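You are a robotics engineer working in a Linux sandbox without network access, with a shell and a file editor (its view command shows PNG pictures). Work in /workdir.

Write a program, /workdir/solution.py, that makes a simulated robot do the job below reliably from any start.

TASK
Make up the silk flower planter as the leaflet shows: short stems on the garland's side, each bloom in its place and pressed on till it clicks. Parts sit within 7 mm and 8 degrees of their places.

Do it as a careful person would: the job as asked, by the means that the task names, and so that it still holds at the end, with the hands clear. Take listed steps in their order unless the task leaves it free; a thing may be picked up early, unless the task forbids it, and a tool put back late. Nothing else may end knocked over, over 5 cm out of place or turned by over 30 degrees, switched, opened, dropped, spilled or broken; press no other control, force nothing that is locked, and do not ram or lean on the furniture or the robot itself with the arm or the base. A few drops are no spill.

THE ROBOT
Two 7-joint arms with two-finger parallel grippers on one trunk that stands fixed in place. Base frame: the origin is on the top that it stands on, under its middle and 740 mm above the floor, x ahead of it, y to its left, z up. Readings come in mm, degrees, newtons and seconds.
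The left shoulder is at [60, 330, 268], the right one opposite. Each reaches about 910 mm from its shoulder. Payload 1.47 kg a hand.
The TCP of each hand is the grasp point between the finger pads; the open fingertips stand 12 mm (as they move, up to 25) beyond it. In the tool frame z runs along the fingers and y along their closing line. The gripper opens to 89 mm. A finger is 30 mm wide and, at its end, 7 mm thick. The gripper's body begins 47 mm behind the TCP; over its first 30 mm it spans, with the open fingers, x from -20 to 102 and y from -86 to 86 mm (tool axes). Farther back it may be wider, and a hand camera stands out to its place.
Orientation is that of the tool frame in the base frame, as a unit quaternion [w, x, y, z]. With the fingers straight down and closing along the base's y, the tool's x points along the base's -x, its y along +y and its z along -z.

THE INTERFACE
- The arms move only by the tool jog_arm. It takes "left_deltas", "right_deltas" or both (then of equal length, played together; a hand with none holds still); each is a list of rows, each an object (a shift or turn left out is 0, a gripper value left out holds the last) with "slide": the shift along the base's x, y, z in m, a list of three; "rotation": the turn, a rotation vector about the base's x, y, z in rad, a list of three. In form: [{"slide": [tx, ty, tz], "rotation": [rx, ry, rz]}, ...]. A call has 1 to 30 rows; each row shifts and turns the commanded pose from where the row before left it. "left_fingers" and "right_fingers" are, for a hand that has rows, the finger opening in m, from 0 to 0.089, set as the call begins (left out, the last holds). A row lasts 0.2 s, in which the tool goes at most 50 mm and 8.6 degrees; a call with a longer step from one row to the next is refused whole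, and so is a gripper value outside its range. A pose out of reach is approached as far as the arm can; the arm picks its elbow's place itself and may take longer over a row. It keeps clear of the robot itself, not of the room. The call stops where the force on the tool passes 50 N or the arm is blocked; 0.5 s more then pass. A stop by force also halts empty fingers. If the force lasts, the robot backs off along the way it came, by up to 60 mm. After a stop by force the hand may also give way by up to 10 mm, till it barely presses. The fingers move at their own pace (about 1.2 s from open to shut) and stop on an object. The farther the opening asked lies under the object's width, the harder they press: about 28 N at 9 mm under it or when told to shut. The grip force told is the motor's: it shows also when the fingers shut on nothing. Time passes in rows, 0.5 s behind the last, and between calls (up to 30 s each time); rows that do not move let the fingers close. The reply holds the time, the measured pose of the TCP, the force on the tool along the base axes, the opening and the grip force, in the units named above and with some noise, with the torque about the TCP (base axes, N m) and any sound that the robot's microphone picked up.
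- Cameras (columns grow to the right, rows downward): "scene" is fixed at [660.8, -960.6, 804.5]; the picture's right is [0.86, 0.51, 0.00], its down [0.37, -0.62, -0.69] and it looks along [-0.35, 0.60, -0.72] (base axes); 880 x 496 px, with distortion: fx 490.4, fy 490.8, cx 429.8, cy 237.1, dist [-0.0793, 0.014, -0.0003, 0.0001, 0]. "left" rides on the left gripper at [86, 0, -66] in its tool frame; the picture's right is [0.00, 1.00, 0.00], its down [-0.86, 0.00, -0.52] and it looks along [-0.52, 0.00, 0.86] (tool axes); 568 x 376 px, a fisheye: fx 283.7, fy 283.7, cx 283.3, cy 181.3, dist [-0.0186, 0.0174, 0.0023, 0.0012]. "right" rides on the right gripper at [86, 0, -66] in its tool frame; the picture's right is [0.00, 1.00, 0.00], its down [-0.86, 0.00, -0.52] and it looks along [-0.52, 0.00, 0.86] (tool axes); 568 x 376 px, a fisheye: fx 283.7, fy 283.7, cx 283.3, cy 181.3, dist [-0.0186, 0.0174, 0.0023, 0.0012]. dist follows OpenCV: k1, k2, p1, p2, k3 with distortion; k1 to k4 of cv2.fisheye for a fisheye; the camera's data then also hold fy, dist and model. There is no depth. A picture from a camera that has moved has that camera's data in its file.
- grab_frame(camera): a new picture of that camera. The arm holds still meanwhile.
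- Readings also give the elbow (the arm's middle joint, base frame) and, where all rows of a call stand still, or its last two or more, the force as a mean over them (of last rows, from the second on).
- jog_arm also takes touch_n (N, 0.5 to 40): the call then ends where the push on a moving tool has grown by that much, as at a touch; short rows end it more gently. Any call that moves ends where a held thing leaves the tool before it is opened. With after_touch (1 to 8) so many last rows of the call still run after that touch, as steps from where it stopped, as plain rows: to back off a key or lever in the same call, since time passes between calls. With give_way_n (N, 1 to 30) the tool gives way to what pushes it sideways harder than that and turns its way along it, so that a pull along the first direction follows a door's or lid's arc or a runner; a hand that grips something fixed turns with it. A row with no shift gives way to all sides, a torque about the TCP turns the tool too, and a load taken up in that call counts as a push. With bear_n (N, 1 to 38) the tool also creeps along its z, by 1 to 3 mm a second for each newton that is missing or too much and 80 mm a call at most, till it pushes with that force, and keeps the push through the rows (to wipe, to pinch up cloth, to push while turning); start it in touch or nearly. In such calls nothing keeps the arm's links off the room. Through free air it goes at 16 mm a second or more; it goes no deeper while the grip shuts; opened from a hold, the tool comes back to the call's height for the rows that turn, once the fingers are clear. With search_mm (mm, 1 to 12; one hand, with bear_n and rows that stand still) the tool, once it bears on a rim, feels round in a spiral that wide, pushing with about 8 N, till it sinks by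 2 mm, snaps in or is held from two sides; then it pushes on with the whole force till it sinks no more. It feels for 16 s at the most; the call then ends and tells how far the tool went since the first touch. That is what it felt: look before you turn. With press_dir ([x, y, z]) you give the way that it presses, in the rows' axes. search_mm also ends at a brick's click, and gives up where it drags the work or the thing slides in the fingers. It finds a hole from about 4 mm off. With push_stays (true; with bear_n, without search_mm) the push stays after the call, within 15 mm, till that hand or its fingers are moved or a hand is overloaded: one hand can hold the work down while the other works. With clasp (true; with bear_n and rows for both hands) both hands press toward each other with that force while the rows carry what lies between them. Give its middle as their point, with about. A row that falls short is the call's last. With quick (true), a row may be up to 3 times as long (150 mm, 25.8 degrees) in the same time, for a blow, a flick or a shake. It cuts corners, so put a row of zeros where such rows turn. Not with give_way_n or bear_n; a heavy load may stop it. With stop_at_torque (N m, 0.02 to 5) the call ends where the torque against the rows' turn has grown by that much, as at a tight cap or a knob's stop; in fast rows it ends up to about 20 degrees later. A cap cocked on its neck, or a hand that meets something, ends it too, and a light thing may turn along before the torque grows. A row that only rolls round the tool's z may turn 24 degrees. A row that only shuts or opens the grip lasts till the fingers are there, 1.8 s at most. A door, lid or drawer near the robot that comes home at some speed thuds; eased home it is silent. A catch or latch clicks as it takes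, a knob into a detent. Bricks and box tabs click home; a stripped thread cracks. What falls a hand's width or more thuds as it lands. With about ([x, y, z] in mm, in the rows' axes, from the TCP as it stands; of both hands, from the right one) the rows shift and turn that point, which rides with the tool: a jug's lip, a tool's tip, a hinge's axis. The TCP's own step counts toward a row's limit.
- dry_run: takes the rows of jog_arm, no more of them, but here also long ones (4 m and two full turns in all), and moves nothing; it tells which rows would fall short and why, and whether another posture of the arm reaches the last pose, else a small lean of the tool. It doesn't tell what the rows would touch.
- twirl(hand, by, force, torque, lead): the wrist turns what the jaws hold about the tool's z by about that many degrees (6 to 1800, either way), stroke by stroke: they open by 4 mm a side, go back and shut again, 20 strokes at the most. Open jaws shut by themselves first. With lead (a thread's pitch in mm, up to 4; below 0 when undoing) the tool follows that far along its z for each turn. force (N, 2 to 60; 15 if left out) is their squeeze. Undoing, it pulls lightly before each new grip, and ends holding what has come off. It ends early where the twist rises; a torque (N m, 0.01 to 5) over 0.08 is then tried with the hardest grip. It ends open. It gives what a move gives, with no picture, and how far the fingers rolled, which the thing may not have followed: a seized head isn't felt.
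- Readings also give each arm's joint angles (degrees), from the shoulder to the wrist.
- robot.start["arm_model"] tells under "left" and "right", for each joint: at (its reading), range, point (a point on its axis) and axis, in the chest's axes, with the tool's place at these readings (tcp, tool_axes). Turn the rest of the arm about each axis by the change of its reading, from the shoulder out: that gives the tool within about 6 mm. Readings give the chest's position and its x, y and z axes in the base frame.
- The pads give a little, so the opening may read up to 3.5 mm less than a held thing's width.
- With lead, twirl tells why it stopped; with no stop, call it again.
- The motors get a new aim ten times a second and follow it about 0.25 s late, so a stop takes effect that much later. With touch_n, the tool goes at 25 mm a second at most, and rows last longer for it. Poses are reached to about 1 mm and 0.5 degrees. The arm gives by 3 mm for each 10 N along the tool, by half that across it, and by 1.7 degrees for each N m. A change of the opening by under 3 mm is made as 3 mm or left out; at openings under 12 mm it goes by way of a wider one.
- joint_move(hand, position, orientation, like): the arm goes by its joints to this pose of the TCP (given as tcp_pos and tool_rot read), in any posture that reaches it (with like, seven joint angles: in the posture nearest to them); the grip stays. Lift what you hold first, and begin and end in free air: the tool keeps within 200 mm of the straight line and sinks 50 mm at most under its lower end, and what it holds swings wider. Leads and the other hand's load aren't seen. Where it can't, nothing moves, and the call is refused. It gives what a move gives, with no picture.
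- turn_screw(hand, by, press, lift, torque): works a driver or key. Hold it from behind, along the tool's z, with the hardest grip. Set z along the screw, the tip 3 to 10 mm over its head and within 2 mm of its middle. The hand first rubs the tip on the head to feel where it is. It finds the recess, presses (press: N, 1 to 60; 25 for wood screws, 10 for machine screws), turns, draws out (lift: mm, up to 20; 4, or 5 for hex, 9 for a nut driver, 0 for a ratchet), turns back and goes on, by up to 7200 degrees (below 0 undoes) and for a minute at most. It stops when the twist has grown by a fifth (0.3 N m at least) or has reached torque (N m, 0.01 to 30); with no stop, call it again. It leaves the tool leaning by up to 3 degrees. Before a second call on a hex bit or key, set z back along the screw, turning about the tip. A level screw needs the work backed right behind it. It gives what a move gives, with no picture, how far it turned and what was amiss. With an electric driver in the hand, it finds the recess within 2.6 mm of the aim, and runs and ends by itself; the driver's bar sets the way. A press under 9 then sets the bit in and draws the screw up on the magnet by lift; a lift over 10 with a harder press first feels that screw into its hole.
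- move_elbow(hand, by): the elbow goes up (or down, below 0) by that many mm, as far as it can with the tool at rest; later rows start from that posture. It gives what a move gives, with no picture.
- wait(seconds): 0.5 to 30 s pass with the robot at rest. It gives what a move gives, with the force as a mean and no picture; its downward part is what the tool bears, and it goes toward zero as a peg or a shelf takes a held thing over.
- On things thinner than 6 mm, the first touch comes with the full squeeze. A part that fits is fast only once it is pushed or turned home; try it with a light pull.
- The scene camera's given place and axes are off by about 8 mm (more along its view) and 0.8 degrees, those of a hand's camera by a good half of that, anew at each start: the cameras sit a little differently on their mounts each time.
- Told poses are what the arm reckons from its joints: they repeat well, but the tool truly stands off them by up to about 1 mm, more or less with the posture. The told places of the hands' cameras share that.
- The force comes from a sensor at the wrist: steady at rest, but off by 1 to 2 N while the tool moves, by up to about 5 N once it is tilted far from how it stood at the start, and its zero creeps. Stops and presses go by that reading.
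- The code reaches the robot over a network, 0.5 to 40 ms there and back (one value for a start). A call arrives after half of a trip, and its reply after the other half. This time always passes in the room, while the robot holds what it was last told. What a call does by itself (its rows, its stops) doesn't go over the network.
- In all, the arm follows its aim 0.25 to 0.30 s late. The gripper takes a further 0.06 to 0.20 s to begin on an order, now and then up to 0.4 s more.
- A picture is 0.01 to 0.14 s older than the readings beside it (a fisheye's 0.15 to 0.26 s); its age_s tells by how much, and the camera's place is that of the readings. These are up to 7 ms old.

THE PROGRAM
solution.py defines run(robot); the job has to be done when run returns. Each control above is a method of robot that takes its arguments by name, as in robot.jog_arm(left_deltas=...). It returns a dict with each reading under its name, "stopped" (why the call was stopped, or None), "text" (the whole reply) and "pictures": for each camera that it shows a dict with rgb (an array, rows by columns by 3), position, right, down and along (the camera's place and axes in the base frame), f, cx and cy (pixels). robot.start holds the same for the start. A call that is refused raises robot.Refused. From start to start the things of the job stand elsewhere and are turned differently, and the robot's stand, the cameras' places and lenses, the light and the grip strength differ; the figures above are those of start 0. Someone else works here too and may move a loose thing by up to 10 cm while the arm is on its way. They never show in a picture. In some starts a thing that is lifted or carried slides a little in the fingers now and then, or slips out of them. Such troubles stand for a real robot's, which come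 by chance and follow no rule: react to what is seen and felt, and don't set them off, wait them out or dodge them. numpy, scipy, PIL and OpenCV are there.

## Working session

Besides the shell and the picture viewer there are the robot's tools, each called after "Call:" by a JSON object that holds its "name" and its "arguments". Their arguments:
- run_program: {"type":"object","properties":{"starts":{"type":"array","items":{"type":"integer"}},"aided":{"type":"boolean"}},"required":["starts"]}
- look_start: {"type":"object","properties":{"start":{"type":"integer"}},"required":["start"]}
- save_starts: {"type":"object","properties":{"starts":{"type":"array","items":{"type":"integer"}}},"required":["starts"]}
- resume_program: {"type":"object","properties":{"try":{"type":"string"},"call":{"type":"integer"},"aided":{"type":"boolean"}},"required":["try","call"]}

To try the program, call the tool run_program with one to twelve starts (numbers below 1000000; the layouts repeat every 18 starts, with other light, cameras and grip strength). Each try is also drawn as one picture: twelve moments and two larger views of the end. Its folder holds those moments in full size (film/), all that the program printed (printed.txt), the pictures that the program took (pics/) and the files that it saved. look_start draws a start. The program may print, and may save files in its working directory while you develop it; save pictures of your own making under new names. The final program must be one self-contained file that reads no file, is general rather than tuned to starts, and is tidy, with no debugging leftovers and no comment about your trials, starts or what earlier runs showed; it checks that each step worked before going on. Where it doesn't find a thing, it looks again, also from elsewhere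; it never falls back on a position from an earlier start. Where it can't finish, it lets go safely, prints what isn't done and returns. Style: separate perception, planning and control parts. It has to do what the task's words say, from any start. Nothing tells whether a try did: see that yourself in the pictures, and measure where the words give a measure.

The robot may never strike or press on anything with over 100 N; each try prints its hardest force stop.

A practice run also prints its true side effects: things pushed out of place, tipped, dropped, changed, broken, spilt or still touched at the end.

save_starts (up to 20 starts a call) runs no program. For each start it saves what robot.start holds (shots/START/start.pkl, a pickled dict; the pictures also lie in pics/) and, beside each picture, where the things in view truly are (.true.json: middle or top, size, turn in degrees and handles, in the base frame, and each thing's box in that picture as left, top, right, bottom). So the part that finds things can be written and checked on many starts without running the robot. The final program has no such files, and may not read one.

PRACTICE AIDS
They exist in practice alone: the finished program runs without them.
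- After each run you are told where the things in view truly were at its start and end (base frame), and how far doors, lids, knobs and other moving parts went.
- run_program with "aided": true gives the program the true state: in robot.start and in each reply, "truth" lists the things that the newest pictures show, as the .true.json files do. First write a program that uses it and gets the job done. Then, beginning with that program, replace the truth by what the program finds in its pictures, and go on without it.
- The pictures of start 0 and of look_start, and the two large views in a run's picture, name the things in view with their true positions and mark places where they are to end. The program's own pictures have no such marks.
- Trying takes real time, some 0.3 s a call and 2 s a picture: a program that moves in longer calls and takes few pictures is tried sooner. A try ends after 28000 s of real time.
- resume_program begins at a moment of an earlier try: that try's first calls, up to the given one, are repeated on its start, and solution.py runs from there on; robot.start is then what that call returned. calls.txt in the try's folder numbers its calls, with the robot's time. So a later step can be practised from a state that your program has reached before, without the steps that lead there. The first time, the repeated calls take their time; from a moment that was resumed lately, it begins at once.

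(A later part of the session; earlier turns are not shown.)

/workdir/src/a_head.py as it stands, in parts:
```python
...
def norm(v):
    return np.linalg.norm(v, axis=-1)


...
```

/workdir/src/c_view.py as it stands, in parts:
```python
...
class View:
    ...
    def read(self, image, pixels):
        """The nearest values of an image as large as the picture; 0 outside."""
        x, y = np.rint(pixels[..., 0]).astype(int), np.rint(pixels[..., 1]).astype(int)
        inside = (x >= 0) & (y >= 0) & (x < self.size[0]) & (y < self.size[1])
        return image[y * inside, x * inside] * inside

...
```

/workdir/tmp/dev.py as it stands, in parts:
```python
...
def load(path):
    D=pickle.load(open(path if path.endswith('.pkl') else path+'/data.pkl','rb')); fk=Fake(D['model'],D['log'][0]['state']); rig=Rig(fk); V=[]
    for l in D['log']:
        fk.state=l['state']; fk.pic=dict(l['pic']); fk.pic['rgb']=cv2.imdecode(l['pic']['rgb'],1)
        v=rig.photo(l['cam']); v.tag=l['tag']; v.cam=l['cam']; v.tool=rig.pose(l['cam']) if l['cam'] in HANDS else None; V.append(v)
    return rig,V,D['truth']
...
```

```bash
cd /workdir && cat src/o_look.py src/r_rig.py tmp/dev.py tmp/t6.py tmp/t7.py tmp/col1.py tmp/model.py tmp/mp.py
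```

```text
HAND_EYE = Pose((86, 0, -66), axes_from((-0.517, 0, 0.856), (0, 1, 0)))


def looking(target, distance, slant, yaw):
    """The tool pose whose camera looks at the target toward this yaw, slanted from straight down."""
    along = heading(yaw) * np.sin(np.radians(slant)) - UP * np.cos(np.radians(slant))
    camera = Pose(target - distance * along, axes_from(along, heading(yaw + 90)))
    return camera * HAND_EYE.inverse()


def best_posture(space, here, poses, costs=None, gap=TRAVEL_GAP):
    """The easiest free posture for one of the poses, as (index, joints); None if there is none."""
    costs = np.zeros(len(poses)) if costs is None else np.asarray(costs, float)
    gaps = space.tool_gap(np.array([pose.p for pose in poses]), np.array([pose.R for pose in poses]))
    free = [k for k in np.argsort(costs, kind="stable") if gaps[k] > gap]
    for first in range(0, len(free), 24):
        batch = np.array(free[first:first + 24])
        index, q, slack = postures(space, [poses[k] for k in batch], max(8, 96 // len(batch)), here)
        if len(q):
            best = np.argmin(costs[batch[index]] + strain(q) + 0.3 * effort(q, here) - np.minimum(slack, 15))
            return batch[index[best]], q[best]
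    return None


def parking(space, here, work):
    """A posture close by in which the arm is drawn back from the work, a solid."""
    q = RANDOM.uniform([here[0] - 130, -50, 0, 50, 0, 25, here[6]], [here[0] + 130, 10, 0, 130, 0, 100, here[6]], (400, 7))
    q = q[space.slack(q, TRAVEL_GAP) > 15]
    R, t = space.arm.links(q)
    p, tool_R = space.arm.tool_poses(R, t)
    centres = np.concatenate([space.arm.link_centres(R, t), carried(space.tool_spheres[::12], tool_R, p)], 1)
    intrusion = np.maximum(150 - work.distance(centres), 0).mean(1)
    ranked = q[np.argsort(intrusion + 0.15 * effort(q, here) + 0.3 * strain(q))]
    if not len(ranked):
        raise Trouble(f"the {space.arm.hand} arm finds no place to wait")
    direct = (goal for goal in ranked[:60] if space.slack(np.linspace(here, goal, 40)[8:], TRAVEL_GAP).min() > 0)
    return next(direct, ranked[0])


class Coverage:
    """Which spots have been seen steeply from how many places, and where a camera would add most."""
    WANTED = 4

    def __init__(self, spots):
        self.spots, self.eyes, self.counts = spots, [], np.zeros(len(spots))

    def _steep(self, eye):
        return angle_between(eye - self.spots, UP) < 50

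    def add(self, view):
        seen = view.read(~view.hidden, view.pixels(self.spots), False)
        self.counts += seen & self._steep(view.pose.p)
        self.eyes.append(view.pose.p)

    def gain(self, tool, sample):
        """The worth of a picture from this tool pose; the sample is any picture of that hand."""
        camera = tool * HAND_EYE
        if any(norm(camera.p - eye) < 130 for eye in self.eyes):
            return 0.0
        seen = sample.read(~sample.hidden, sample.pixels(self.spots, camera), False) & self._steep(camera.p)
        return (seen * np.maximum(self.WANTED - self.counts, 0)).sum()

    def candidates(self):
        eyes = np.unique(np.round(level(self.spots) / 130), axis=0) * 130 + 425 * UP
        return [looking(eye, 0, 18, yaw) for eye in eyes for yaw in range(0, 360, 45)]


# ======================================================================================
# Control
# ======================================================================================

WIDE_OPEN = 88.0


def other(hand):
    return HANDS[1 - HANDS.index(hand)]


class Rig:
    """The robot's readings, cameras and plain moves."""

    def __init__(self, robot):
        self.robot, self.state = robot, robot.start
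        self.arms = {hand: Arm(hand, self.state["arm_model"][hand], self.state["chest position"]) for hand in HANDS}
        self.cameras = {name: Camera() for name in ("scene", *HANDS)}
        self.loads = dict.fromkeys(HANDS)

    def joints(self, hand):
        return np.array(self.state[hand + "_joint angles"], float)

    def pose(self, hand):
        return Pose(self.state[hand + "_tcp_pos"], Rotation.from_quat(np.roll(self.state[hand + "_tool_rot"], -1)).as_matrix())

    def opening(self, hand):
        return float(np.clip(self.state[hand + "_grip_width"], 0, 89))

    def heard(self, sound):
        return any(sound in line for line in self.state["text"].splitlines() if "heard" in line)

    def tool_spheres(self, hand):
        load = self.loads[hand]
        return np.vstack([hand_spheres(self.opening(hand))] + ([load.spheres()] if load else []))

    def solids(self, hand):
        return self.arms[hand].solids(self.joints(hand), self.tool_spheres(hand))

    def space(self, hand, room, tool_spheres=None):
        tool_spheres = self.tool_spheres(hand) if tool_spheres is None else tool_spheres
        return Space(self.arms[hand], tool_spheres, room, CAMERA_POLE + self.solids(other(hand)))

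    def rest(self, hand, seconds=0.5):
        """Let things settle; returns the mean force on the tool."""
        self.state = self.robot.wait(seconds=seconds)
        return np.array(self.state[hand + "_force"], float)

    def photo(self, camera):
        self.rest(HANDS[0])
        picture = self.robot.grab_frame(camera=camera)["pictures"][camera]
        spheres = [POLE_SPHERES]
        for hand in HANDS:
            *links, _ = self.solids(hand)
            gripper = hand_spheres(self.opening(hand))
            spheres += [np.column_stack([balls.centres, balls.radii + 6]) for balls in links]
            spheres += [np.column_stack([self.pose(hand).out(gripper[:, :3]), gripper[:, 3] + 1]), self.arms[hand].flange]
        return View(picture, self.cameras[camera], np.vstack(spheres))

    def travel(self, space, goal):
        """Go by the joints to a posture, round whatever is in the way."""
        hand = space.arm.hand
        for _ in range(4):
            path = route(space, self.joints(hand), goal)
            if path is None:
                break
            if all(self._swing(space.arm, corner, corner is path[-1]) for corner in path):
                return
        raise Trouble(f"the {hand} arm finds no free way")

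    def _swing(self, arm, goal, last):
        """One straight line of the joints. False where the arm refuses it or takes a posture of its own."""
        start = self.joints(arm.hand)
        stops = np.linspace(start, goal, int(effort(start, goal) / 55) + 2)[1:]
        for number, q in enumerate(stops, 1):
            pose = arm.pose(q)
            try:
                self.state = self.robot.joint_move(
                    hand=arm.hand, position=pose.p.tolist(), like=q.tolist(),
                    orientation=np.roll(Rotation.from_matrix(pose.R).as_quat(), 1).tolist())
            except self.robot.Refused:
                arm.refused.append(q)
                return False
            if self.state["stopped"]:
                raise Trouble(f"the {arm.hand} arm was stopped on its way: {self.state['stopped']}")
            planned, taken = arm.link_centres(*arm.links([q, self.joints(arm.hand)]))[:, arm.link_of >= 3]
            if norm(planned - taken).max() > 60 and not (last and number == len(stops)):
                arm.refused.append(q)
                return False
        return True

    def jog(self, hand, rows, **options):
        self.state = self.robot.jog_arm(**{hand + "_deltas": rows}, **options)
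        return self.state["stopped"]

    def glide(self, hand, goal, step=25.0, touch=None, **options):
        """Go in a straight line; returns why the move was cut short, if it was."""
        start = self.pose(hand)
        distance, angle = start.gap(goal)
        count = min(int(max(distance / step, angle / 6)) + 1, 30)
        spin = Rotation.from_matrix(goal.R @ start.R.T).as_rotvec()
        row = {"slide": ((goal.p - start.p) / count / 1000).tolist(), "rotation": (spin / count).tolist()}
        return self.jog(hand, [row] * count, **options, **({"touch_n": touch} if touch else {}))

    def shift(self, hand, by, **options):
        return self.glide(hand, self.pose(hand).shifted(by), **options)

    def fingers(self, hand, opening):
        self.jog(hand, [{"slide": [0, 0, 0]}], **{hand + "_fingers": opening / 1000})
        return self.opening(hand)


import sys,pickle,glob,time,os
SRC=sorted(glob.glob('/workdir/src/*.py'))
for f in SRC: exec(compile(open(f).read(),f,'exec'))
np.set_printoptions(suppress=True,precision=2,linewidth=200)
class Fake:
    def __init__(s,model,state): s.start=dict(state,arm_model=model)
    def wait(s,seconds): return s.state
    def grab_frame(s,camera): return {'pictures':{camera:s.pic}}
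def load(path):
    D=pickle.load(open(path if path.endswith('.pkl') else path+'/data.pkl','rb')); fk=Fake(D['model'],D['log'][0]['state']); rig=Rig(fk); V=[]
    for l in D['log']:
        fk.state=l['state']; fk.pic=dict(l['pic']); fk.pic['rgb']=cv2.imdecode(l['pic']['rgb'],1)
        v=rig.photo(l['cam']); v.tag=l['tag']; v.cam=l['cam']; v.tool=rig.pose(l['cam']) if l['cam'] in HANDS else None; V.append(v)
    return rig,V,D['truth']
def mont(ims,nc,sc=1,path='/workdir/tmp/a.png'):
    ims=[cv2.resize(np.clip(i,0,255).astype(np.uint8),None,fx=sc,fy=sc,interpolation=cv2.INTER_AREA if sc<1 else cv2.INTER_CUBIC) for i in ims]
    ims=[i if i.ndim==3 else np.dstack([i]*3) for i in ims]
    h=max(i.shape[0] for i in ims); w=max(i.shape[1] for i in ims)
    ims=[cv2.copyMakeBorder(i,0,h-i.shape[0],0,w-i.shape[1],0) for i in ims]
    while len(ims)%nc: ims.append(ims[0]*0)
    cv2.imwrite(path,np.vstack([np.hstack(ims[k:k+nc]) for k in range(0,len(ims),nc)])[:,:,::-1])
def tpart(t):
    ax=heading(t['yaw'])*np.sin(np.radians(t['tilt']))+UP*np.cos(np.radians(t['tilt']))
    kind=t['name'].split()[0]; p=Part(kind,np.zeros(3),ax); c=np.array(t['centre'],float)
    if p.is_stem and t['tilt']>45: c=c+5.5*unit(UP-ax*ax[2])
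    p.foot=c-ax*p.length/2; return p
PAL=np.zeros((256,3)); 
for b,c in ((TABLE,(110,150,200)),(WHITE,(255,255,255)),(WOOD,(220,160,90)),(OLIVE,(130,160,40)),(GREEN,(0,130,30)),(RED,(230,0,0)),(YELLOW,(255,240,0)),(PURPLE,(150,0,220))): PAL[b]=c
RUNS=['014_start0','015_start7','015_start5','015_start9','015_start12','015_start13','015_start14']
def calibrated(r):
    rig,V,T=load('/workdir/runs/'+r); table=find_table(V[0]); S=[v for v in V if v.tag=='survey']
    for v in S: v.renew()
    h=find_crate('holder',S,table,least=0.5); C=[v for v in V if v.tag in('survey','calib')]
    for reach in (18,5):
        for cam in [rig.cameras[k] for k in HANDS if k!=V[1].cam]+[V[1].camera]: h,n=fit_holes(h,[v for v in C if v.camera is cam],[cam],reach)
        for v in V: v.renew()
    return rig,V,T,table,h

def report(found,T,name):
    left=[t for t in T if t['name'].endswith(name)]; seen=[]
    for t in left:
        if all(norm(np.array(t['centre'])-u['centre'])>3 for u in seen): seen.append(t)
    for p in found:
        c=p.at(p.length/2); t=min(seen,key=lambda t:norm(c-tpart(t).at(tpart(t).length/2))) if seen else None
        if t is None or norm(c-t['centre'])>25: print('    EXTRA',p.kind,c,getattr(p,'dbg','')); continue
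        q=tpart(t); seen.remove(t); e=c-q.at(q.length/2); a=angle_between(p.axis,q.axis)
        bad=(p.is_stem and (p.kind!=q.kind or a>4)) or norm(e)>6
        print('    BAD' if bad else '    ok ',p.kind,q.kind,'tilt',t['tilt'],e.round(1),round(a,1),getattr(p,'dbg',''))
    for t in seen: print('    MISSED',t['name'],t['centre'],t['tilt'])
def overlay(v,things,sc=2,box=None,gain=None):
    im=v.rgb*(gain or min(2.2,235/np.percentile(v.rgb,98)))
    im=cv2.resize(np.clip(im,0,255).astype(np.uint8),None,fx=sc,fy=sc,interpolation=cv2.INTER_CUBIC)
    for t in things:
        P,N,k=silhouette(v.pose.p,[s.corners() for s,_,_ in t.pieces()],4 if isinstance(t,Crate) else 1.5)
        for x,y in (v.pixels(P)+0.5)*sc-0.5:
            if 0<=x<im.shape[1]-1 and 0<=y<im.shape[0]-1: im[int(y+.5),int(x+.5)]=(255,0,255)
    if box is not None:
        c=((v.pixels(box[0])+.5)*sc).astype(int); h=box[1]; im=cv2.copyMakeBorder(im,2*h,2*h,2*h,2*h,0); c=np.clip(c,-h,[im.shape[1]-3*h,im.shape[0]-3*h])
        im=im[c[1]+h:c[1]+3*h,c[0]+h:c[0]+3*h]
    return im
exec(open('/workdir/tmp/dev.py').read())
for r in sys.argv[1:] or RUNS:
    rig,V,T,table,h=calibrated(r); C=[v for v in V if v.tag in('survey','calib')]; t=time.time()
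    crates=[h]
    for k in ('leaflet','planter','block','board'):
        c=find_crate(k,C,table,[w for x in crates for w in x.walls()])
        if c is None: print('  no',k)
        else: crates.append(c)
    t1=time.time(); H=Hull(C,table,crates,CAMERA_POLE+[Turned(level(a.shoulder),UP,[(0,75),(300,75)]) for a in rig.arms.values()]); t2=time.time()
    stems=find_stems(H); t3=time.time(); blooms=[b for k in ('red','white','yellow','purple') for b in find_blooms(H,k)]
    print(r,[(c.kind,c.pose.p[:2].round().tolist()) for c in crates],np.diff([t,t1,t2,t3,time.time()]))
    report(stems,T,'stem'); report(blooms,T,'bloom')
exec(open('/workdir/tmp/dev.py').read())
ims=[]
for r,c in (('015_start5',(534,435,30)),('015_start14',(225,-415,10))):
    rig,V,T,table,h=calibrated(r); C=[v for v in V if v.tag in('survey','calib')]
    crates=[h]
    for k in ('leaflet','planter','block','board'):
        x=find_crate(k,C,table,[w for x in crates for w in x.walls()],least=0.3)
        if x: crates.append(x)
    H=Hull(C,table,crates,CAMERA_POLE); stems=find_stems(H)
    c=np.array(c,float); vs=[v for v in C if 0<v.pixels(c)[0]<568 and 0<v.pixels(c)[1]<376]
    for v in sorted(vs,key=lambda v:norm(v.pose.p-c))[:8]: ims.append(overlay(v,crates+stems,2,(c,200)))
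mont(ims,4,1.1)
import pickle,time
def tpart(t):
    ax=heading(t['yaw'])*np.sin(np.radians(t['tilt']))+UP*np.cos(np.radians(t['tilt']))
    kind=t['name'].split()[0]; p=Part(kind,np.zeros(3),ax); c=np.array(t['centre'],float)
    if p.is_stem and t['tilt']>45: c=c+5.5*unit(UP-ax*ax[2])
    p.foot=c-ax*p.length/2; return p
def troom(T):
    room=[]
    for t in T:
        c=np.array(t['centre'],float); n=t['name']
        if 'leaflet' in n:
            P=upright(level(c),t['yaw']); room.append(Box(P*Pose((0,-96,0),turn([1,0,0],-27)),(-212,-2,0),(212,120,299)))
        elif n.endswith('stem') or n=='silk bloom':
            p=tpart(t); room.append(Turned(p.foot,p.axis,p.outline))
        else: room.append(Box.standing(upright(level(c),t['yaw']),t['size']))
    return room
class Spy:
    def __init__(s,r): s.r=r; s.start=r.start; s.Refused=r.Refused; s.T={}; s.add(r.start); s.last=None
    def add(s,d):
        for t in d.get('truth',[]): s.T[(t['name'],tuple(np.round(np.array(t['centre'])/1)))]=t
    def __getattr__(s,n):
        def f(**k):
            d=getattr(s.r,n)(**k)
            if n=='grab_frame': s.add(d); s.last=d['pictures'][k['camera']]
            if n=='joint_move':
                dv=np.abs(np.array(d[k['hand']+'_joint angles'])-k['like']).max()
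                if dv>15: print('dev',round(dv),np.round(k['like']),d[k['hand']+'_joint angles'])
            return d
        return f
def run(robot):
    robot=Spy(robot); rig=Rig(robot); log=[]
    def photo(c,tag):
        v=rig.photo(c); log.append(dict(cam=c,tag=tag,pic=robot.last,state={k:x for k,x in rig.state.items() if k not in('pictures','truth')})); return v
    try:
        v=photo('scene','scene'); table=find_table(v)
        print(bearing(table.frame.R[:,1]),table.low,table.high)
        room=furniture(table,45)+[Unexplored(table,[a.shoulder for a in rig.arms.values()])]
        middle=table.frame.out([*((table.low+table.high)/2),0])
        near,far=sorted(HANDS,key=lambda h:norm(level(rig.arms[h].shoulder)-middle))
        for h in HANDS:
            z=rig.pose(h).p[2]
            if z<325: rig.shift(h,(325-z)*UP)
        g=np.stack(np.meshgrid(np.arange(table.low[0],table.high[0],40),np.arange(table.low[1]+20,table.high[1]-150,40),[0]),-1).reshape(-1,3)
        g=table.frame.out(g); g=g[(g[:,0]>-30)&(norm(g-level(rig.arms[near].shoulder))<780)]
        lg=table.frame.into(g); work=Box(table.frame,lg.min(0)+[120,120,0],lg.max(0)+[-120,0,600])
        cov=Coverage(g); cands=cov.candidates()
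        def park(h,room):
            sp=rig.space(h,room); rig.travel(sp,parking(sp,rig.joints(h),work)); print('parked',h,rig.pose(h).p,rig.joints(h))
        def sweep(h,n):
            sample=photo(h,'survey'); cov.add(sample)
            for k in range(n):
                t=time.time()
                gains=np.array([cov.gain(P,sample) for P in cands]); ok=np.flatnonzero(gains>25)
                if not len(ok): break
                sp=rig.space(h,room); r=best_posture(sp,rig.joints(h),[cands[i] for i in ok],-200*gains[ok]/gains.max())
                if r is None: break
                t1=time.time()-t
                rig.travel(sp,r[1]); cov.add(photo(h,'survey')); 
        def orbit(h,target,dist,slant,yaws,tag,spread=(0,-20,20,-40,40)):
            room2=furniture(table,45)+troom(robot.T.values())
            for y in yaws:
                sp=rig.space(h,room2); c=[(looking(target,dist+dd,slant+ds,y+d),abs(d)+abs(ds)+dd/2) for d in spread for ds in (0,-12,12) for dd in (0,50)]
                r=best_posture(sp,rig.joints(h),*zip(*c))
                if r is None: print('no view',h,tag,y); continue
                rig.travel(sp,r[1]); photo(h,tag)
        def lift(h):
            z=rig.pose(h).p[2]
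            if z<325: rig.shift(h,(325-z)*UP)
        H=lambda n:[t for t in robot.T.values() if n in t['name']]
        sweep_far_first=False
        park(far,room); sweep(near,9)
        hc=np.array(H('holder')[0]['centre'])+31*UP; hy=H('holder')[0]['yaw']
        orbit(near,hc,210,20,[hy+90,hy+210,hy+330],'calib')
        P=H('planter')[0] if 'leaflet' not in H('planter')[0]['name'] else H('garland')[0]
        orbit(near,np.array(P['centre'],float),220,48,[P['yaw']+90,P['yaw']-90],'garland')
        rng=np.random.default_rng(1)
        for name in ('long stem','silk bloom'):
            ts=sorted(H(name),key=lambda t:-t['tilt'] if name=='silk bloom' else t['tilt']); t=ts[0]; p=tpart(t)
            c=p.at(70) if p.is_stem else p.middle
            y=t['yaw'] if p.is_stem and t['tilt']>20 else bearing(c-rig.arms[near].shoulder)
            orbit(near,c,200,30,[y+60,y-60],'close '+name)
        room2=furniture(table,45)+troom(robot.T.values())
        park(near,room2); sweep(far,3)
        orbit(far,hc,210,20,[hy+90,hy+210,hy+330],'calib',spread=(0,-20,20,-40,40,-60,60))
    except Trouble as e: print('TROUBLE',e)
    print('refused',[a.refused for a in rig.arms.values()])
    for l in log: l['pic']=dict(l['pic']); l['pic']['rgb']=cv2.imencode('.png',l['pic']['rgb'])[1]
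    pickle.dump(dict(log=log,truth=list(robot.T.values()),model=robot.start['arm_model']),open('data.pkl','wb'))
MODEL={'left': {'at': [36.71, 14.86, 6.89, 98.09, -1.88, 67.16, -135.78], 'range': [[-175.0, 175.0], [-116.0, 118.0], [-175.0, 175.0], [-3.0, 181.0], [-175.0, 175.0], [-95.0, 178.0], [-175.0, 175.0]], 'point': [[60.0, 330.0, 0.0], [60.0, 330.0, 0.0], [120.3, 285.1, 283.2], [156.9, 249.9, 269.9], [406.9, 11.1, 208.3], [406.9, 11.1, 208.3], [461.4, -41.8, 111.3]], 'axis': [[0.0, 0.0, -1.0], [0.5977, 0.8017, 0.0], [-0.2057, 0.1533, -0.9665], [0.6864, 0.7266, -0.0308], [-0.6617, 0.6415, 0.3881], [0.6959, 0.7182, -0.0006], [0.0003, 0.0005, 1.0]], 'slides': [False, False, False, False, False, False, False], 'tcp': [461.4, -41.9, -38.5], 'tool_axes': [[-1.0, -0.0021, 0.0003], [-0.0021, 1.0, -0.0005], [-0.0003, -0.0005, -1.0]]}, 'right': {'at': [-69.29, -15.19, -2.17, 121.85, -0.6, 73.21, 108.86], 'range': [[-175.0, 175.0], [-116.0, 118.0], [-175.0, 175.0], [-3.0, 181.0], [-175.0, 175.0], [-95.0, 178.0], [-175.0, 175.0]], 'point': [[60.0, -330.0, 0.0], [60.0, -330.0, 0.0], [32.8, -258.2, 282.8], [48.9, -306.2, 296.5], [160.9, -638.2, 272.5], [160.9, -638.2, 272.5], [185.4, -710.3, 175.7]], 'axis': [[0.0, 0.0, 1.0], [0.9354, 0.3536, 0.0], [-0.0927, 0.2452, 0.965], [0.9477, 0.3191, 0.0099], [0.3084, -0.907, -0.2869], [0.9468, 0.3219, -0.0001], [0.0005, -0.002, -1.0]], 'slides': [False, False, False, False, False, False, False], 'tcp': [185.5, -710.6, 25.9], 'tool_axes': [[-1.0, 0.0014, -0.0006], [0.0014, 1.0, -0.002], [0.0005, -0.002, -1.0]]}}
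import cv2,numpy as np,sys,glob
# montage: mp.py scale cols files...
sc=float(sys.argv[1]); nc=int(sys.argv[2]); ims=[]
for f in sys.argv[3:]:
    im=cv2.imread(f)
    if 'scene' not in f and ('left' in f or 'right' in f): im=im[::-1,::-1]
    im=cv2.resize(im,None,fx=sc,fy=sc,interpolation=cv2.INTER_CUBIC if sc>1 else cv2.INTER_AREA)
    g=np.percentile(im,98); im=np.clip(im*min(2.2,235/g),0,255).astype(np.uint8)
    cv2.putText(im,f.split('/')[-1][:-4],(5,im.shape[0]-8),0,0.6,(0,255,255),2); ims.append(im)
h=max(i.shape[0] for i in ims); w=max(i.shape[1] for i in ims)
ims=[cv2.copyMakeBorder(i,0,h-i.shape[0],0,w-i.shape[1],0) for i in ims]
while len(ims)%nc: ims.append(ims[0]*0)
cv2.imwrite('/workdir/tmp/a.png',np.vstack([np.hstack(ims[k:k+nc]) for k in range(0,len(ims),nc)]))
```

View /workdir/start0/pics/000_scene.png

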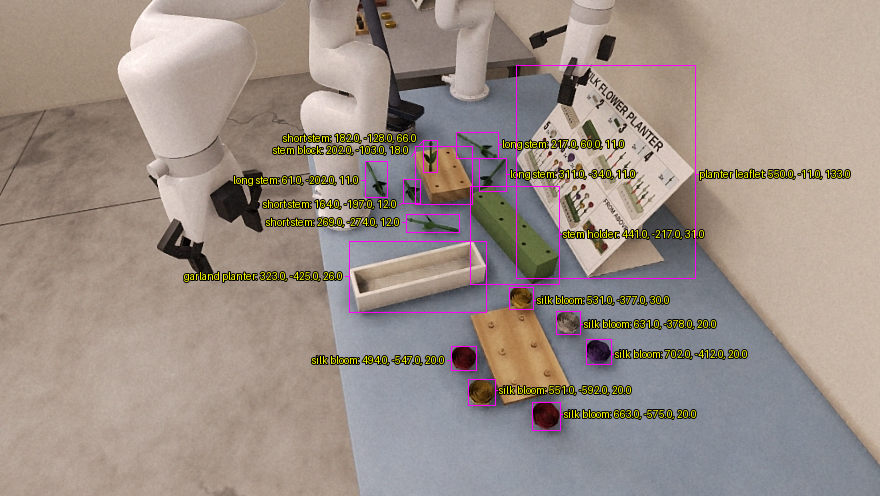

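```bash
cd /workdir && ls shots/0 shots/0/pics && cat > tmp/lay.py <<'EOF'
import json,glob,numpy as np
def truth(k):
    T=[]
    for s in (k,k+18):
        for f in glob.glob(f'/workdir/shots/{s}/pics/*.true.json'):
            d=json.load(open(f)); d=d if isinstance(d,list) else d.get('things',d)
            for t in d:
                if not any(u['name']==t['name'] and np.linalg.norm(np.array(u['centre'])-t['centre'])<6 for u in T): T.append(t)
    return T
if __name__=='__main__':
    print(open(glob.glob('/workdir/shots/0/pics/*scene.true.json')[0]).read()[:900])
    for k in range(18):
        T=truth(k); from collections import Counter
        print(k,dict(Counter(t['name'] for t in T)))
EOF
python3 tmp/lay.py; cat tmp/e2.py tmp/e2f.py tmp/e2d.py
```

```text
shots/0:
pics
start.pkl

shots/0/pics:
000_left.json
000_left.png
000_left.true.json
000_right.json
000_right.png
000_right.true.json
000_scene.json
000_scene.png
000_scene.true.json
{"time_s": 0.0, "things": [{"name": "garland planter", "centre": [323.0, -425.0, 26.0], "size": [270.0, 76.0, 52.0], "yaw": -132.0, "tilt": 0, "foot_top_z": [0.0, 52.0], "box": [349, 241, 486, 312]}, {"name": "stem holder", "centre": [441.0, -217.0, 31.0], "size": [250.0, 56.0, 62.0], "yaw": 149.0, "tilt": 0, "foot_top_z": [0.0, 62.0], "box": [470, 186, 559, 284]}, {"name": "short stem", "centre": [164.0, -197.0, 12.0], "size": [34.0, 38.0, 124.0], "yaw": -41.0, "tilt": 78, "foot_top_z": [-18.0, 42.0], "box": [403, 179, 420, 203]}, {"name": "long stem", "centre": [217.0, 60.0, 11.0], "size": [34.0, 38.0, 179.0], "yaw": -24.0, "tilt": 83, "foot_top_z": [-18.0, 39.0], "box": [456, 132, 498, 158]}, {"name": "short stem", "centre": [182.0, -128.0, 66.0], "size": [34.0, 38.0, 124.0], "yaw": -45.0, "tilt": 0, "foot_top_z": [4.0, 128.0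], "box": [423, 140, 437, 172]}, {"name": "long stem", "cent
0 {'garland planter': 1, 'stem holder': 1, 'short stem': 3, 'long stem': 3, 'silk bloom': 6, 'planter leaflet': 1, 'stem block': 1}
1 {'garland planter': 1, 'stem holder': 1, 'short stem': 3, 'long stem': 3, 'silk bloom': 6, 'planter leaflet': 1, 'bloom board': 1, 'stem block': 1}
2 {'garland planter': 1, 'stem holder': 1, 'short stem': 3, 'long stem': 3, 'silk bloom': 6, 'planter leaflet': 1, 'stem block': 1}
3 {'garland planter': 1, 'stem holder': 1, 'short stem': 3, 'long stem': 3, 'silk bloom': 6, 'stem block': 1, 'planter leaflet': 1, 'bloom board': 1}
4 {'garland planter': 1, 'stem holder': 1, 'short stem': 3, 'long stem': 3, 'silk bloom': 6, 'planter leaflet': 1, 'stem block': 1}
5 {'garland planter': 1, 'stem holder': 1, 'short stem': 3, 'long stem': 3, 'silk bloom': 6, 'stem block': 1, 'planter leaflet': 1, 'bloom board': 1}
6 {'garland planter': 1, 'stem holder': 1, 'short stem': 3, 'long stem': 3, 'silk bloom': 6, 'planter leaflet': 1, 'stem block': 1}
7 {'garland planter': 1, 'stem holder': 1, 'short stem': 3, 'long stem': 3, 'silk bloom': 6, 'stem block': 1, 'planter leaflet': 1}
8 {'garland planter': 1, 'stem holder': 1, 'short stem': 3, 'long stem': 3, 'silk bloom': 6, 'planter leaflet': 1, 'stem block': 1, 'bloom board': 1}
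9 {'garland planter': 1, 'stem holder': 1, 'short stem': 3, 'long stem': 3, 'silk bloom': 6, 'planter leaflet': 1, 'stem block': 1}
10 {'garland planter': 1, 'stem holder': 1, 'short stem': 3, 'long stem': 3, 'silk bloom': 6, 'planter leaflet': 1, 'stem block': 1}
11 {'garland planter': 1, 'stem holder': 1, 'short stem': 3, 'long stem': 3, 'silk bloom': 6, 'bloom board': 1, 'planter leaflet': 1, 'stem block': 1}
12 {'garland planter': 1, 'stem holder': 1, 'short stem': 3, 'long stem': 3, 'silk bloom': 6, 'stem block': 1, 'planter leaflet': 1}
13 {'garland planter': 1, 'stem holder': 1, 'short stem': 3, 'long stem': 3, 'silk bloom': 6, 'planter leaflet': 1, 'bloom board': 1, 'stem block': 1}
14 {'garland planter': 1, 'stem holder': 1, 'short stem': 3, 'long stem': 3, 'silk bloom': 6, 'planter leaflet': 1, 'bloom board': 1, 'stem block': 1}
15 {'garland planter': 1, 'stem holder': 1, 'short stem': 3, 'long stem': 3, 'silk bloom': 6, 'stem block': 1, 'planter leaflet': 1}
16 {'garland planter': 1, 'stem holder': 1, 'short stem': 3, 'long stem': 3, 'silk bloom': 6, 'planter leaflet': 1, 'stem block': 1}
17 {'garland planter': 1, 'stem holder': 1, 'short stem': 3, 'long stem': 3, 'silk bloom': 6, 'planter leaflet': 1, 'stem block': 1}
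import re, time
def quat(R):
    x,y,z,w=Rotation.from_matrix(R).as_quat(); return [w,x,y,z]
class X:
    def __init__(s,robot):
        s.r=robot; s.st=robot.start; s.T=robot.start.get('truth')
        s.arms={h:Arm(h,s.st['arm_model'][h],s.st['chest position']) for h in HANDS} if 'arm_model' in s.st else None
    def q(s,h): return np.array(s.st[h+'_joint angles'])
    def pose(s,h):
        w,x,y,z=s.st[h+'_tool_rot']; return Pose(s.st[h+'_tcp_pos'],Rotation.from_quat([x,y,z,w]).as_matrix())
    def space(s,h,room,w=None,extra=None):
        o=HANDS[1-HANDS.index(h)]
        S=hand_spheres(s.st[h+'_grip_width'] if w is None else w)
        if extra is not None: S=np.vstack([S,extra])
        return Space(s.arms[h],S,room,CAMERA_POLE+s.arms[o].solids(s.q(o),hand_spheres(s.st[o+'_grip_width'])))
    def travel(s,sp,goal):
        h=sp.arm.hand; t=time.time(); path=route(sp,s.q(h),goal)
        if path is None: raise Trouble('no route')
        for q in path:
            q0=s.q(h); n=int(effort(q0,q)/60)+1
            for k in range(1,n+1):
                qq=q0+(q-q0)*k/n; P=sp.arm.pose(qq)
                s.st=s.r.joint_move(hand=h,position=list(P.p),orientation=quat(P.R),like=list(qq))
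                d=np.abs(s.q(h)-qq).max()
                if d>3 or s.st['stopped']: print('  dev',np.round(s.q(h)-qq),np.round(qq),s.st['stopped'])
    def reach(s,sp,poses,then=lambda P:[]):
        h=sp.arm.hand
        i,q,sl=postures(sp,poses,max(8,200//len(poses)),s.q(h))
        for k in np.argsort(strain(q)+0.3*effort(q,s.q(h))-np.minimum(sl,20))[:30]:
            if follow(sp,q[k],then(poses[i[k]])) is not None:
                s.travel(sp,q[k]); return i[k]
        raise Trouble('no posture')
    def line(s,h,P,step=30,fingers=None,tag=None,**k):
        A=s.pose(h); d,a=A.gap(P); n=int(max(d/step,a/6))+1
        rv=Rotation.from_matrix(P.R@A.R.T).as_rotvec()
        return s.jog(h,[{'slide':list((P.p-A.p)/n/1000),'rotation':list(rv/n)}]*n,fingers,tag,**k)
    def jog(s,h,rows,fingers=None,tag=None,**k):
        if fingers is not None: k[h+'_fingers']=fingers/1000
        s.st=s.r.jog_arm(**{h+'_deltas':rows},**k)
        extra=[l for l in s.st['text'].split('\n') if not re.match(r'(time_s|left_|right_|chest|left joints|right joints|hardest|stops so)',l)]
        if tag or extra: print(tag,s.st[h+'_tcp_pos'],'F',s.st[h+'_force'],'w',s.st[h+'_grip_width'],s.st[h+'_grip_force'],extra)
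        return s.st
    def grip(s,h,w,tag=None): return s.jog(h,[{'slide':[0,0,0]}],w,tag)
    def pic(s,c,show=None):
        r=s.r.grab_frame(camera=c)
        if show: print([(t['name'],t['centre'],t['yaw'],t['tilt']) for t in r['truth'] if show in t['name']])
        return r
def troom(T,skip=()):
    room=[]
    for t in T:
        if any(t is k for k in skip): continue
        c=np.array(t['centre'],float); n=t['name']
        if 'leaflet' in n:
            P=upright(level(c),t['yaw']); room.append(Box(P*Pose((0,-96,0),turn([1,0,0],-27)),(-212,-2,0),(212,120,299)))
        elif n.endswith('stem') or n=='silk bloom':
            p=tpart(t); room.append(Turned(p.foot,p.axis,p.outline))
        else: room.append(Box.standing(upright(level(c),t['yaw']),t['size']))
    sg=np.sign([t for t in T if 'planter' in t['name']][0]['centre'][1])
    room.append(Box(upright((0,0,0),-45*sg),(555,-2000,-500),(900,2000,1500)))
    room.append(Box(Pose(),(-2000,-2000,-300),(2000,2000,0)))
    return room
def tpart(t):
    ax=heading(t['yaw'])*np.sin(np.radians(t['tilt']))+UP*np.cos(np.radians(t['tilt']))
    kind=t['name'].split()[0]; p=Part(kind,np.zeros(3),ax); c=np.array(t['centre'],float)
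    if p.is_stem and t['tilt']>45: c=c+5.5*unit(UP-ax*ax[2])
    p.foot=c-ax*p.length/2; return p
def look_pose(target,along,dist,x):
    CAMR=np.column_stack([[0,1,0],[-0.856,0,-0.517],[-0.517,0,0.856]])
    R=Rotation.from_matrix(axes_from(along,np.cross(x,along))@CAMR.T).as_matrix()
    return Pose(np.asarray(target)-unit(along)*dist-R@[86,0,-66.],R)
def run(robot):
    x=X(robot); T=x.T; get=lambda n:[t for t in T if t['name']==n]
    H=get('stem holder')[0]; room=troom(T); h='right'; o='left'
    x.reach(x.space(o,room),[Pose((200,250,380),axes_from(-UP,heading(a))) for a in range(0,360,30)])
    HP=upright(level(H['centre']),H['yaw'])
    t=[t for t in get('short stem') if t['tilt']==0][0]; room=troom(T,[t])
    st=Part('short',upright((202,-103,0),-45).out([0,-32,4]),UP)
    x.grip(h,26); sp=x.space(h,room); al=35
    C=[]
    for a in range(0,360,20):
        R=axes_from(heading(a)*np.sin(np.radians(al))-UP*np.cos(np.radians(al)),-UP)
        C.append(Pose(st.at(114)-R@[-4,0,8],R))
    C=[c for c in C if sp.tool_gap(c.p[None],c.R[None])[0]>8]
    P=C[x.reach(sp,[c.shifted(-c.R[:,2]*50) for c in C])]; x.pic(h)
    x.line(h,P); x.line(h,P,tag='at'); x.pic(h); x.grip(h,0,'grip'); x.pic(h,'short'); held=st.placed(x.pose(h).inverse())
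    x.line(h,P.shifted(90*UP),tag='lift'); x.pic(h,'short')
    sp=x.space(h,room,extra=np.array([[*held.at(s),8] for s in np.arange(8,st.length,10)]))
    top=HP.out(HOLES[2]); cand=[]
    for a in range(0,360,15):
        Rz=turn(UP,a)@P.R; cand.append(Pose(top+40*UP-Rz@held.foot,Rz))
    cand=[c for c in cand if sp.tool_gap(c.p[None],c.R[None])[0]>20]
    C=cand[x.reach(sp,cand,lambda c:[c.shifted(-60*UP)])]
    F=unit(level(C.R[:,2])); Y=C.R[:,1]
    for name,off in (('f2',2*F),('y2',2*Y),('f-2',-2*F)):
        x.line(h,C.shifted(-36*UP+off),tag='hover '+name); t=x.st['time_s']
        x.jog(h,[{'slide':[0,0,0]}]*2,tag=' s',bear_n=4,search_mm=4,press_dir=[0,0,-1]); print(x.st['time_s']-t)
        print([(t['centre'],t['yaw'],t['tilt']) for t in x.pic(h)['truth'] if t['centre'][2]>28 and 'stem' in t['name']])
        x.line(h,x.pose(h).shifted(UP*(C.p[2]-30-x.pose(h).p[2])),step=10)
T0=[{'name':'garland planter','centre':[380,-290,26],'size':[270,76,52],'yaw':-45,'tilt':0},{'name':'stem holder','centre':[381,-291,39],'size':[250,56,70],'yaw':-45,'tilt':0},
{'name':'planter leaflet','centre':[666,-73,133],'yaw':-38},{'name':'long stem','centre':[359,-244,149],'yaw':101,'tilt':13},{'name':'short stem','centre':[352,-287,87],'yaw':0,'tilt':0},
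{'name':'stem block','centre':[202,-103,18],'size':[170,104,36],'yaw':-45}]
def run(robot):
    x=X(robot); h='right'; o='left'; x.arms={k:Arm(k,MODEL[k],[0,0,268]) for k in HANDS}
    room=troom(T0)
    tip=upright((381,-291,8),-45).out(HOLES[2])+UP*(124-45)
    c=x.pose(h); print(x.q(h),x.q(o))
    V=[look_pose(tip,heading(a)-UP*e,d,u*UP) for a in range(-180,20,15) for e in (0.1,0.3) for d in (170,240) for u in (1,-1)]
    spo=x.space(o,room); V=[v for v in V if spo.tool_gap(v.p[None],v.R[None])[0]>15]
    x.reach(spo,V); x.pic(o); print('call hover',x.st['time_s'])
    x.line(h,c.shifted(-26*UP),step=3,touch_n=3,tag='touch'); x.pic(o)
    x.jog(h,[{'slide':[0,0,0]}]*2,tag=' s',bear_n=25,search_mm=4); x.pic(o)
    print(x.st['text'])
    x.grip(h,64,'open'); x.line(h,x.pose(h).shifted(50*UP)); x.pic(o,'bloom')
```

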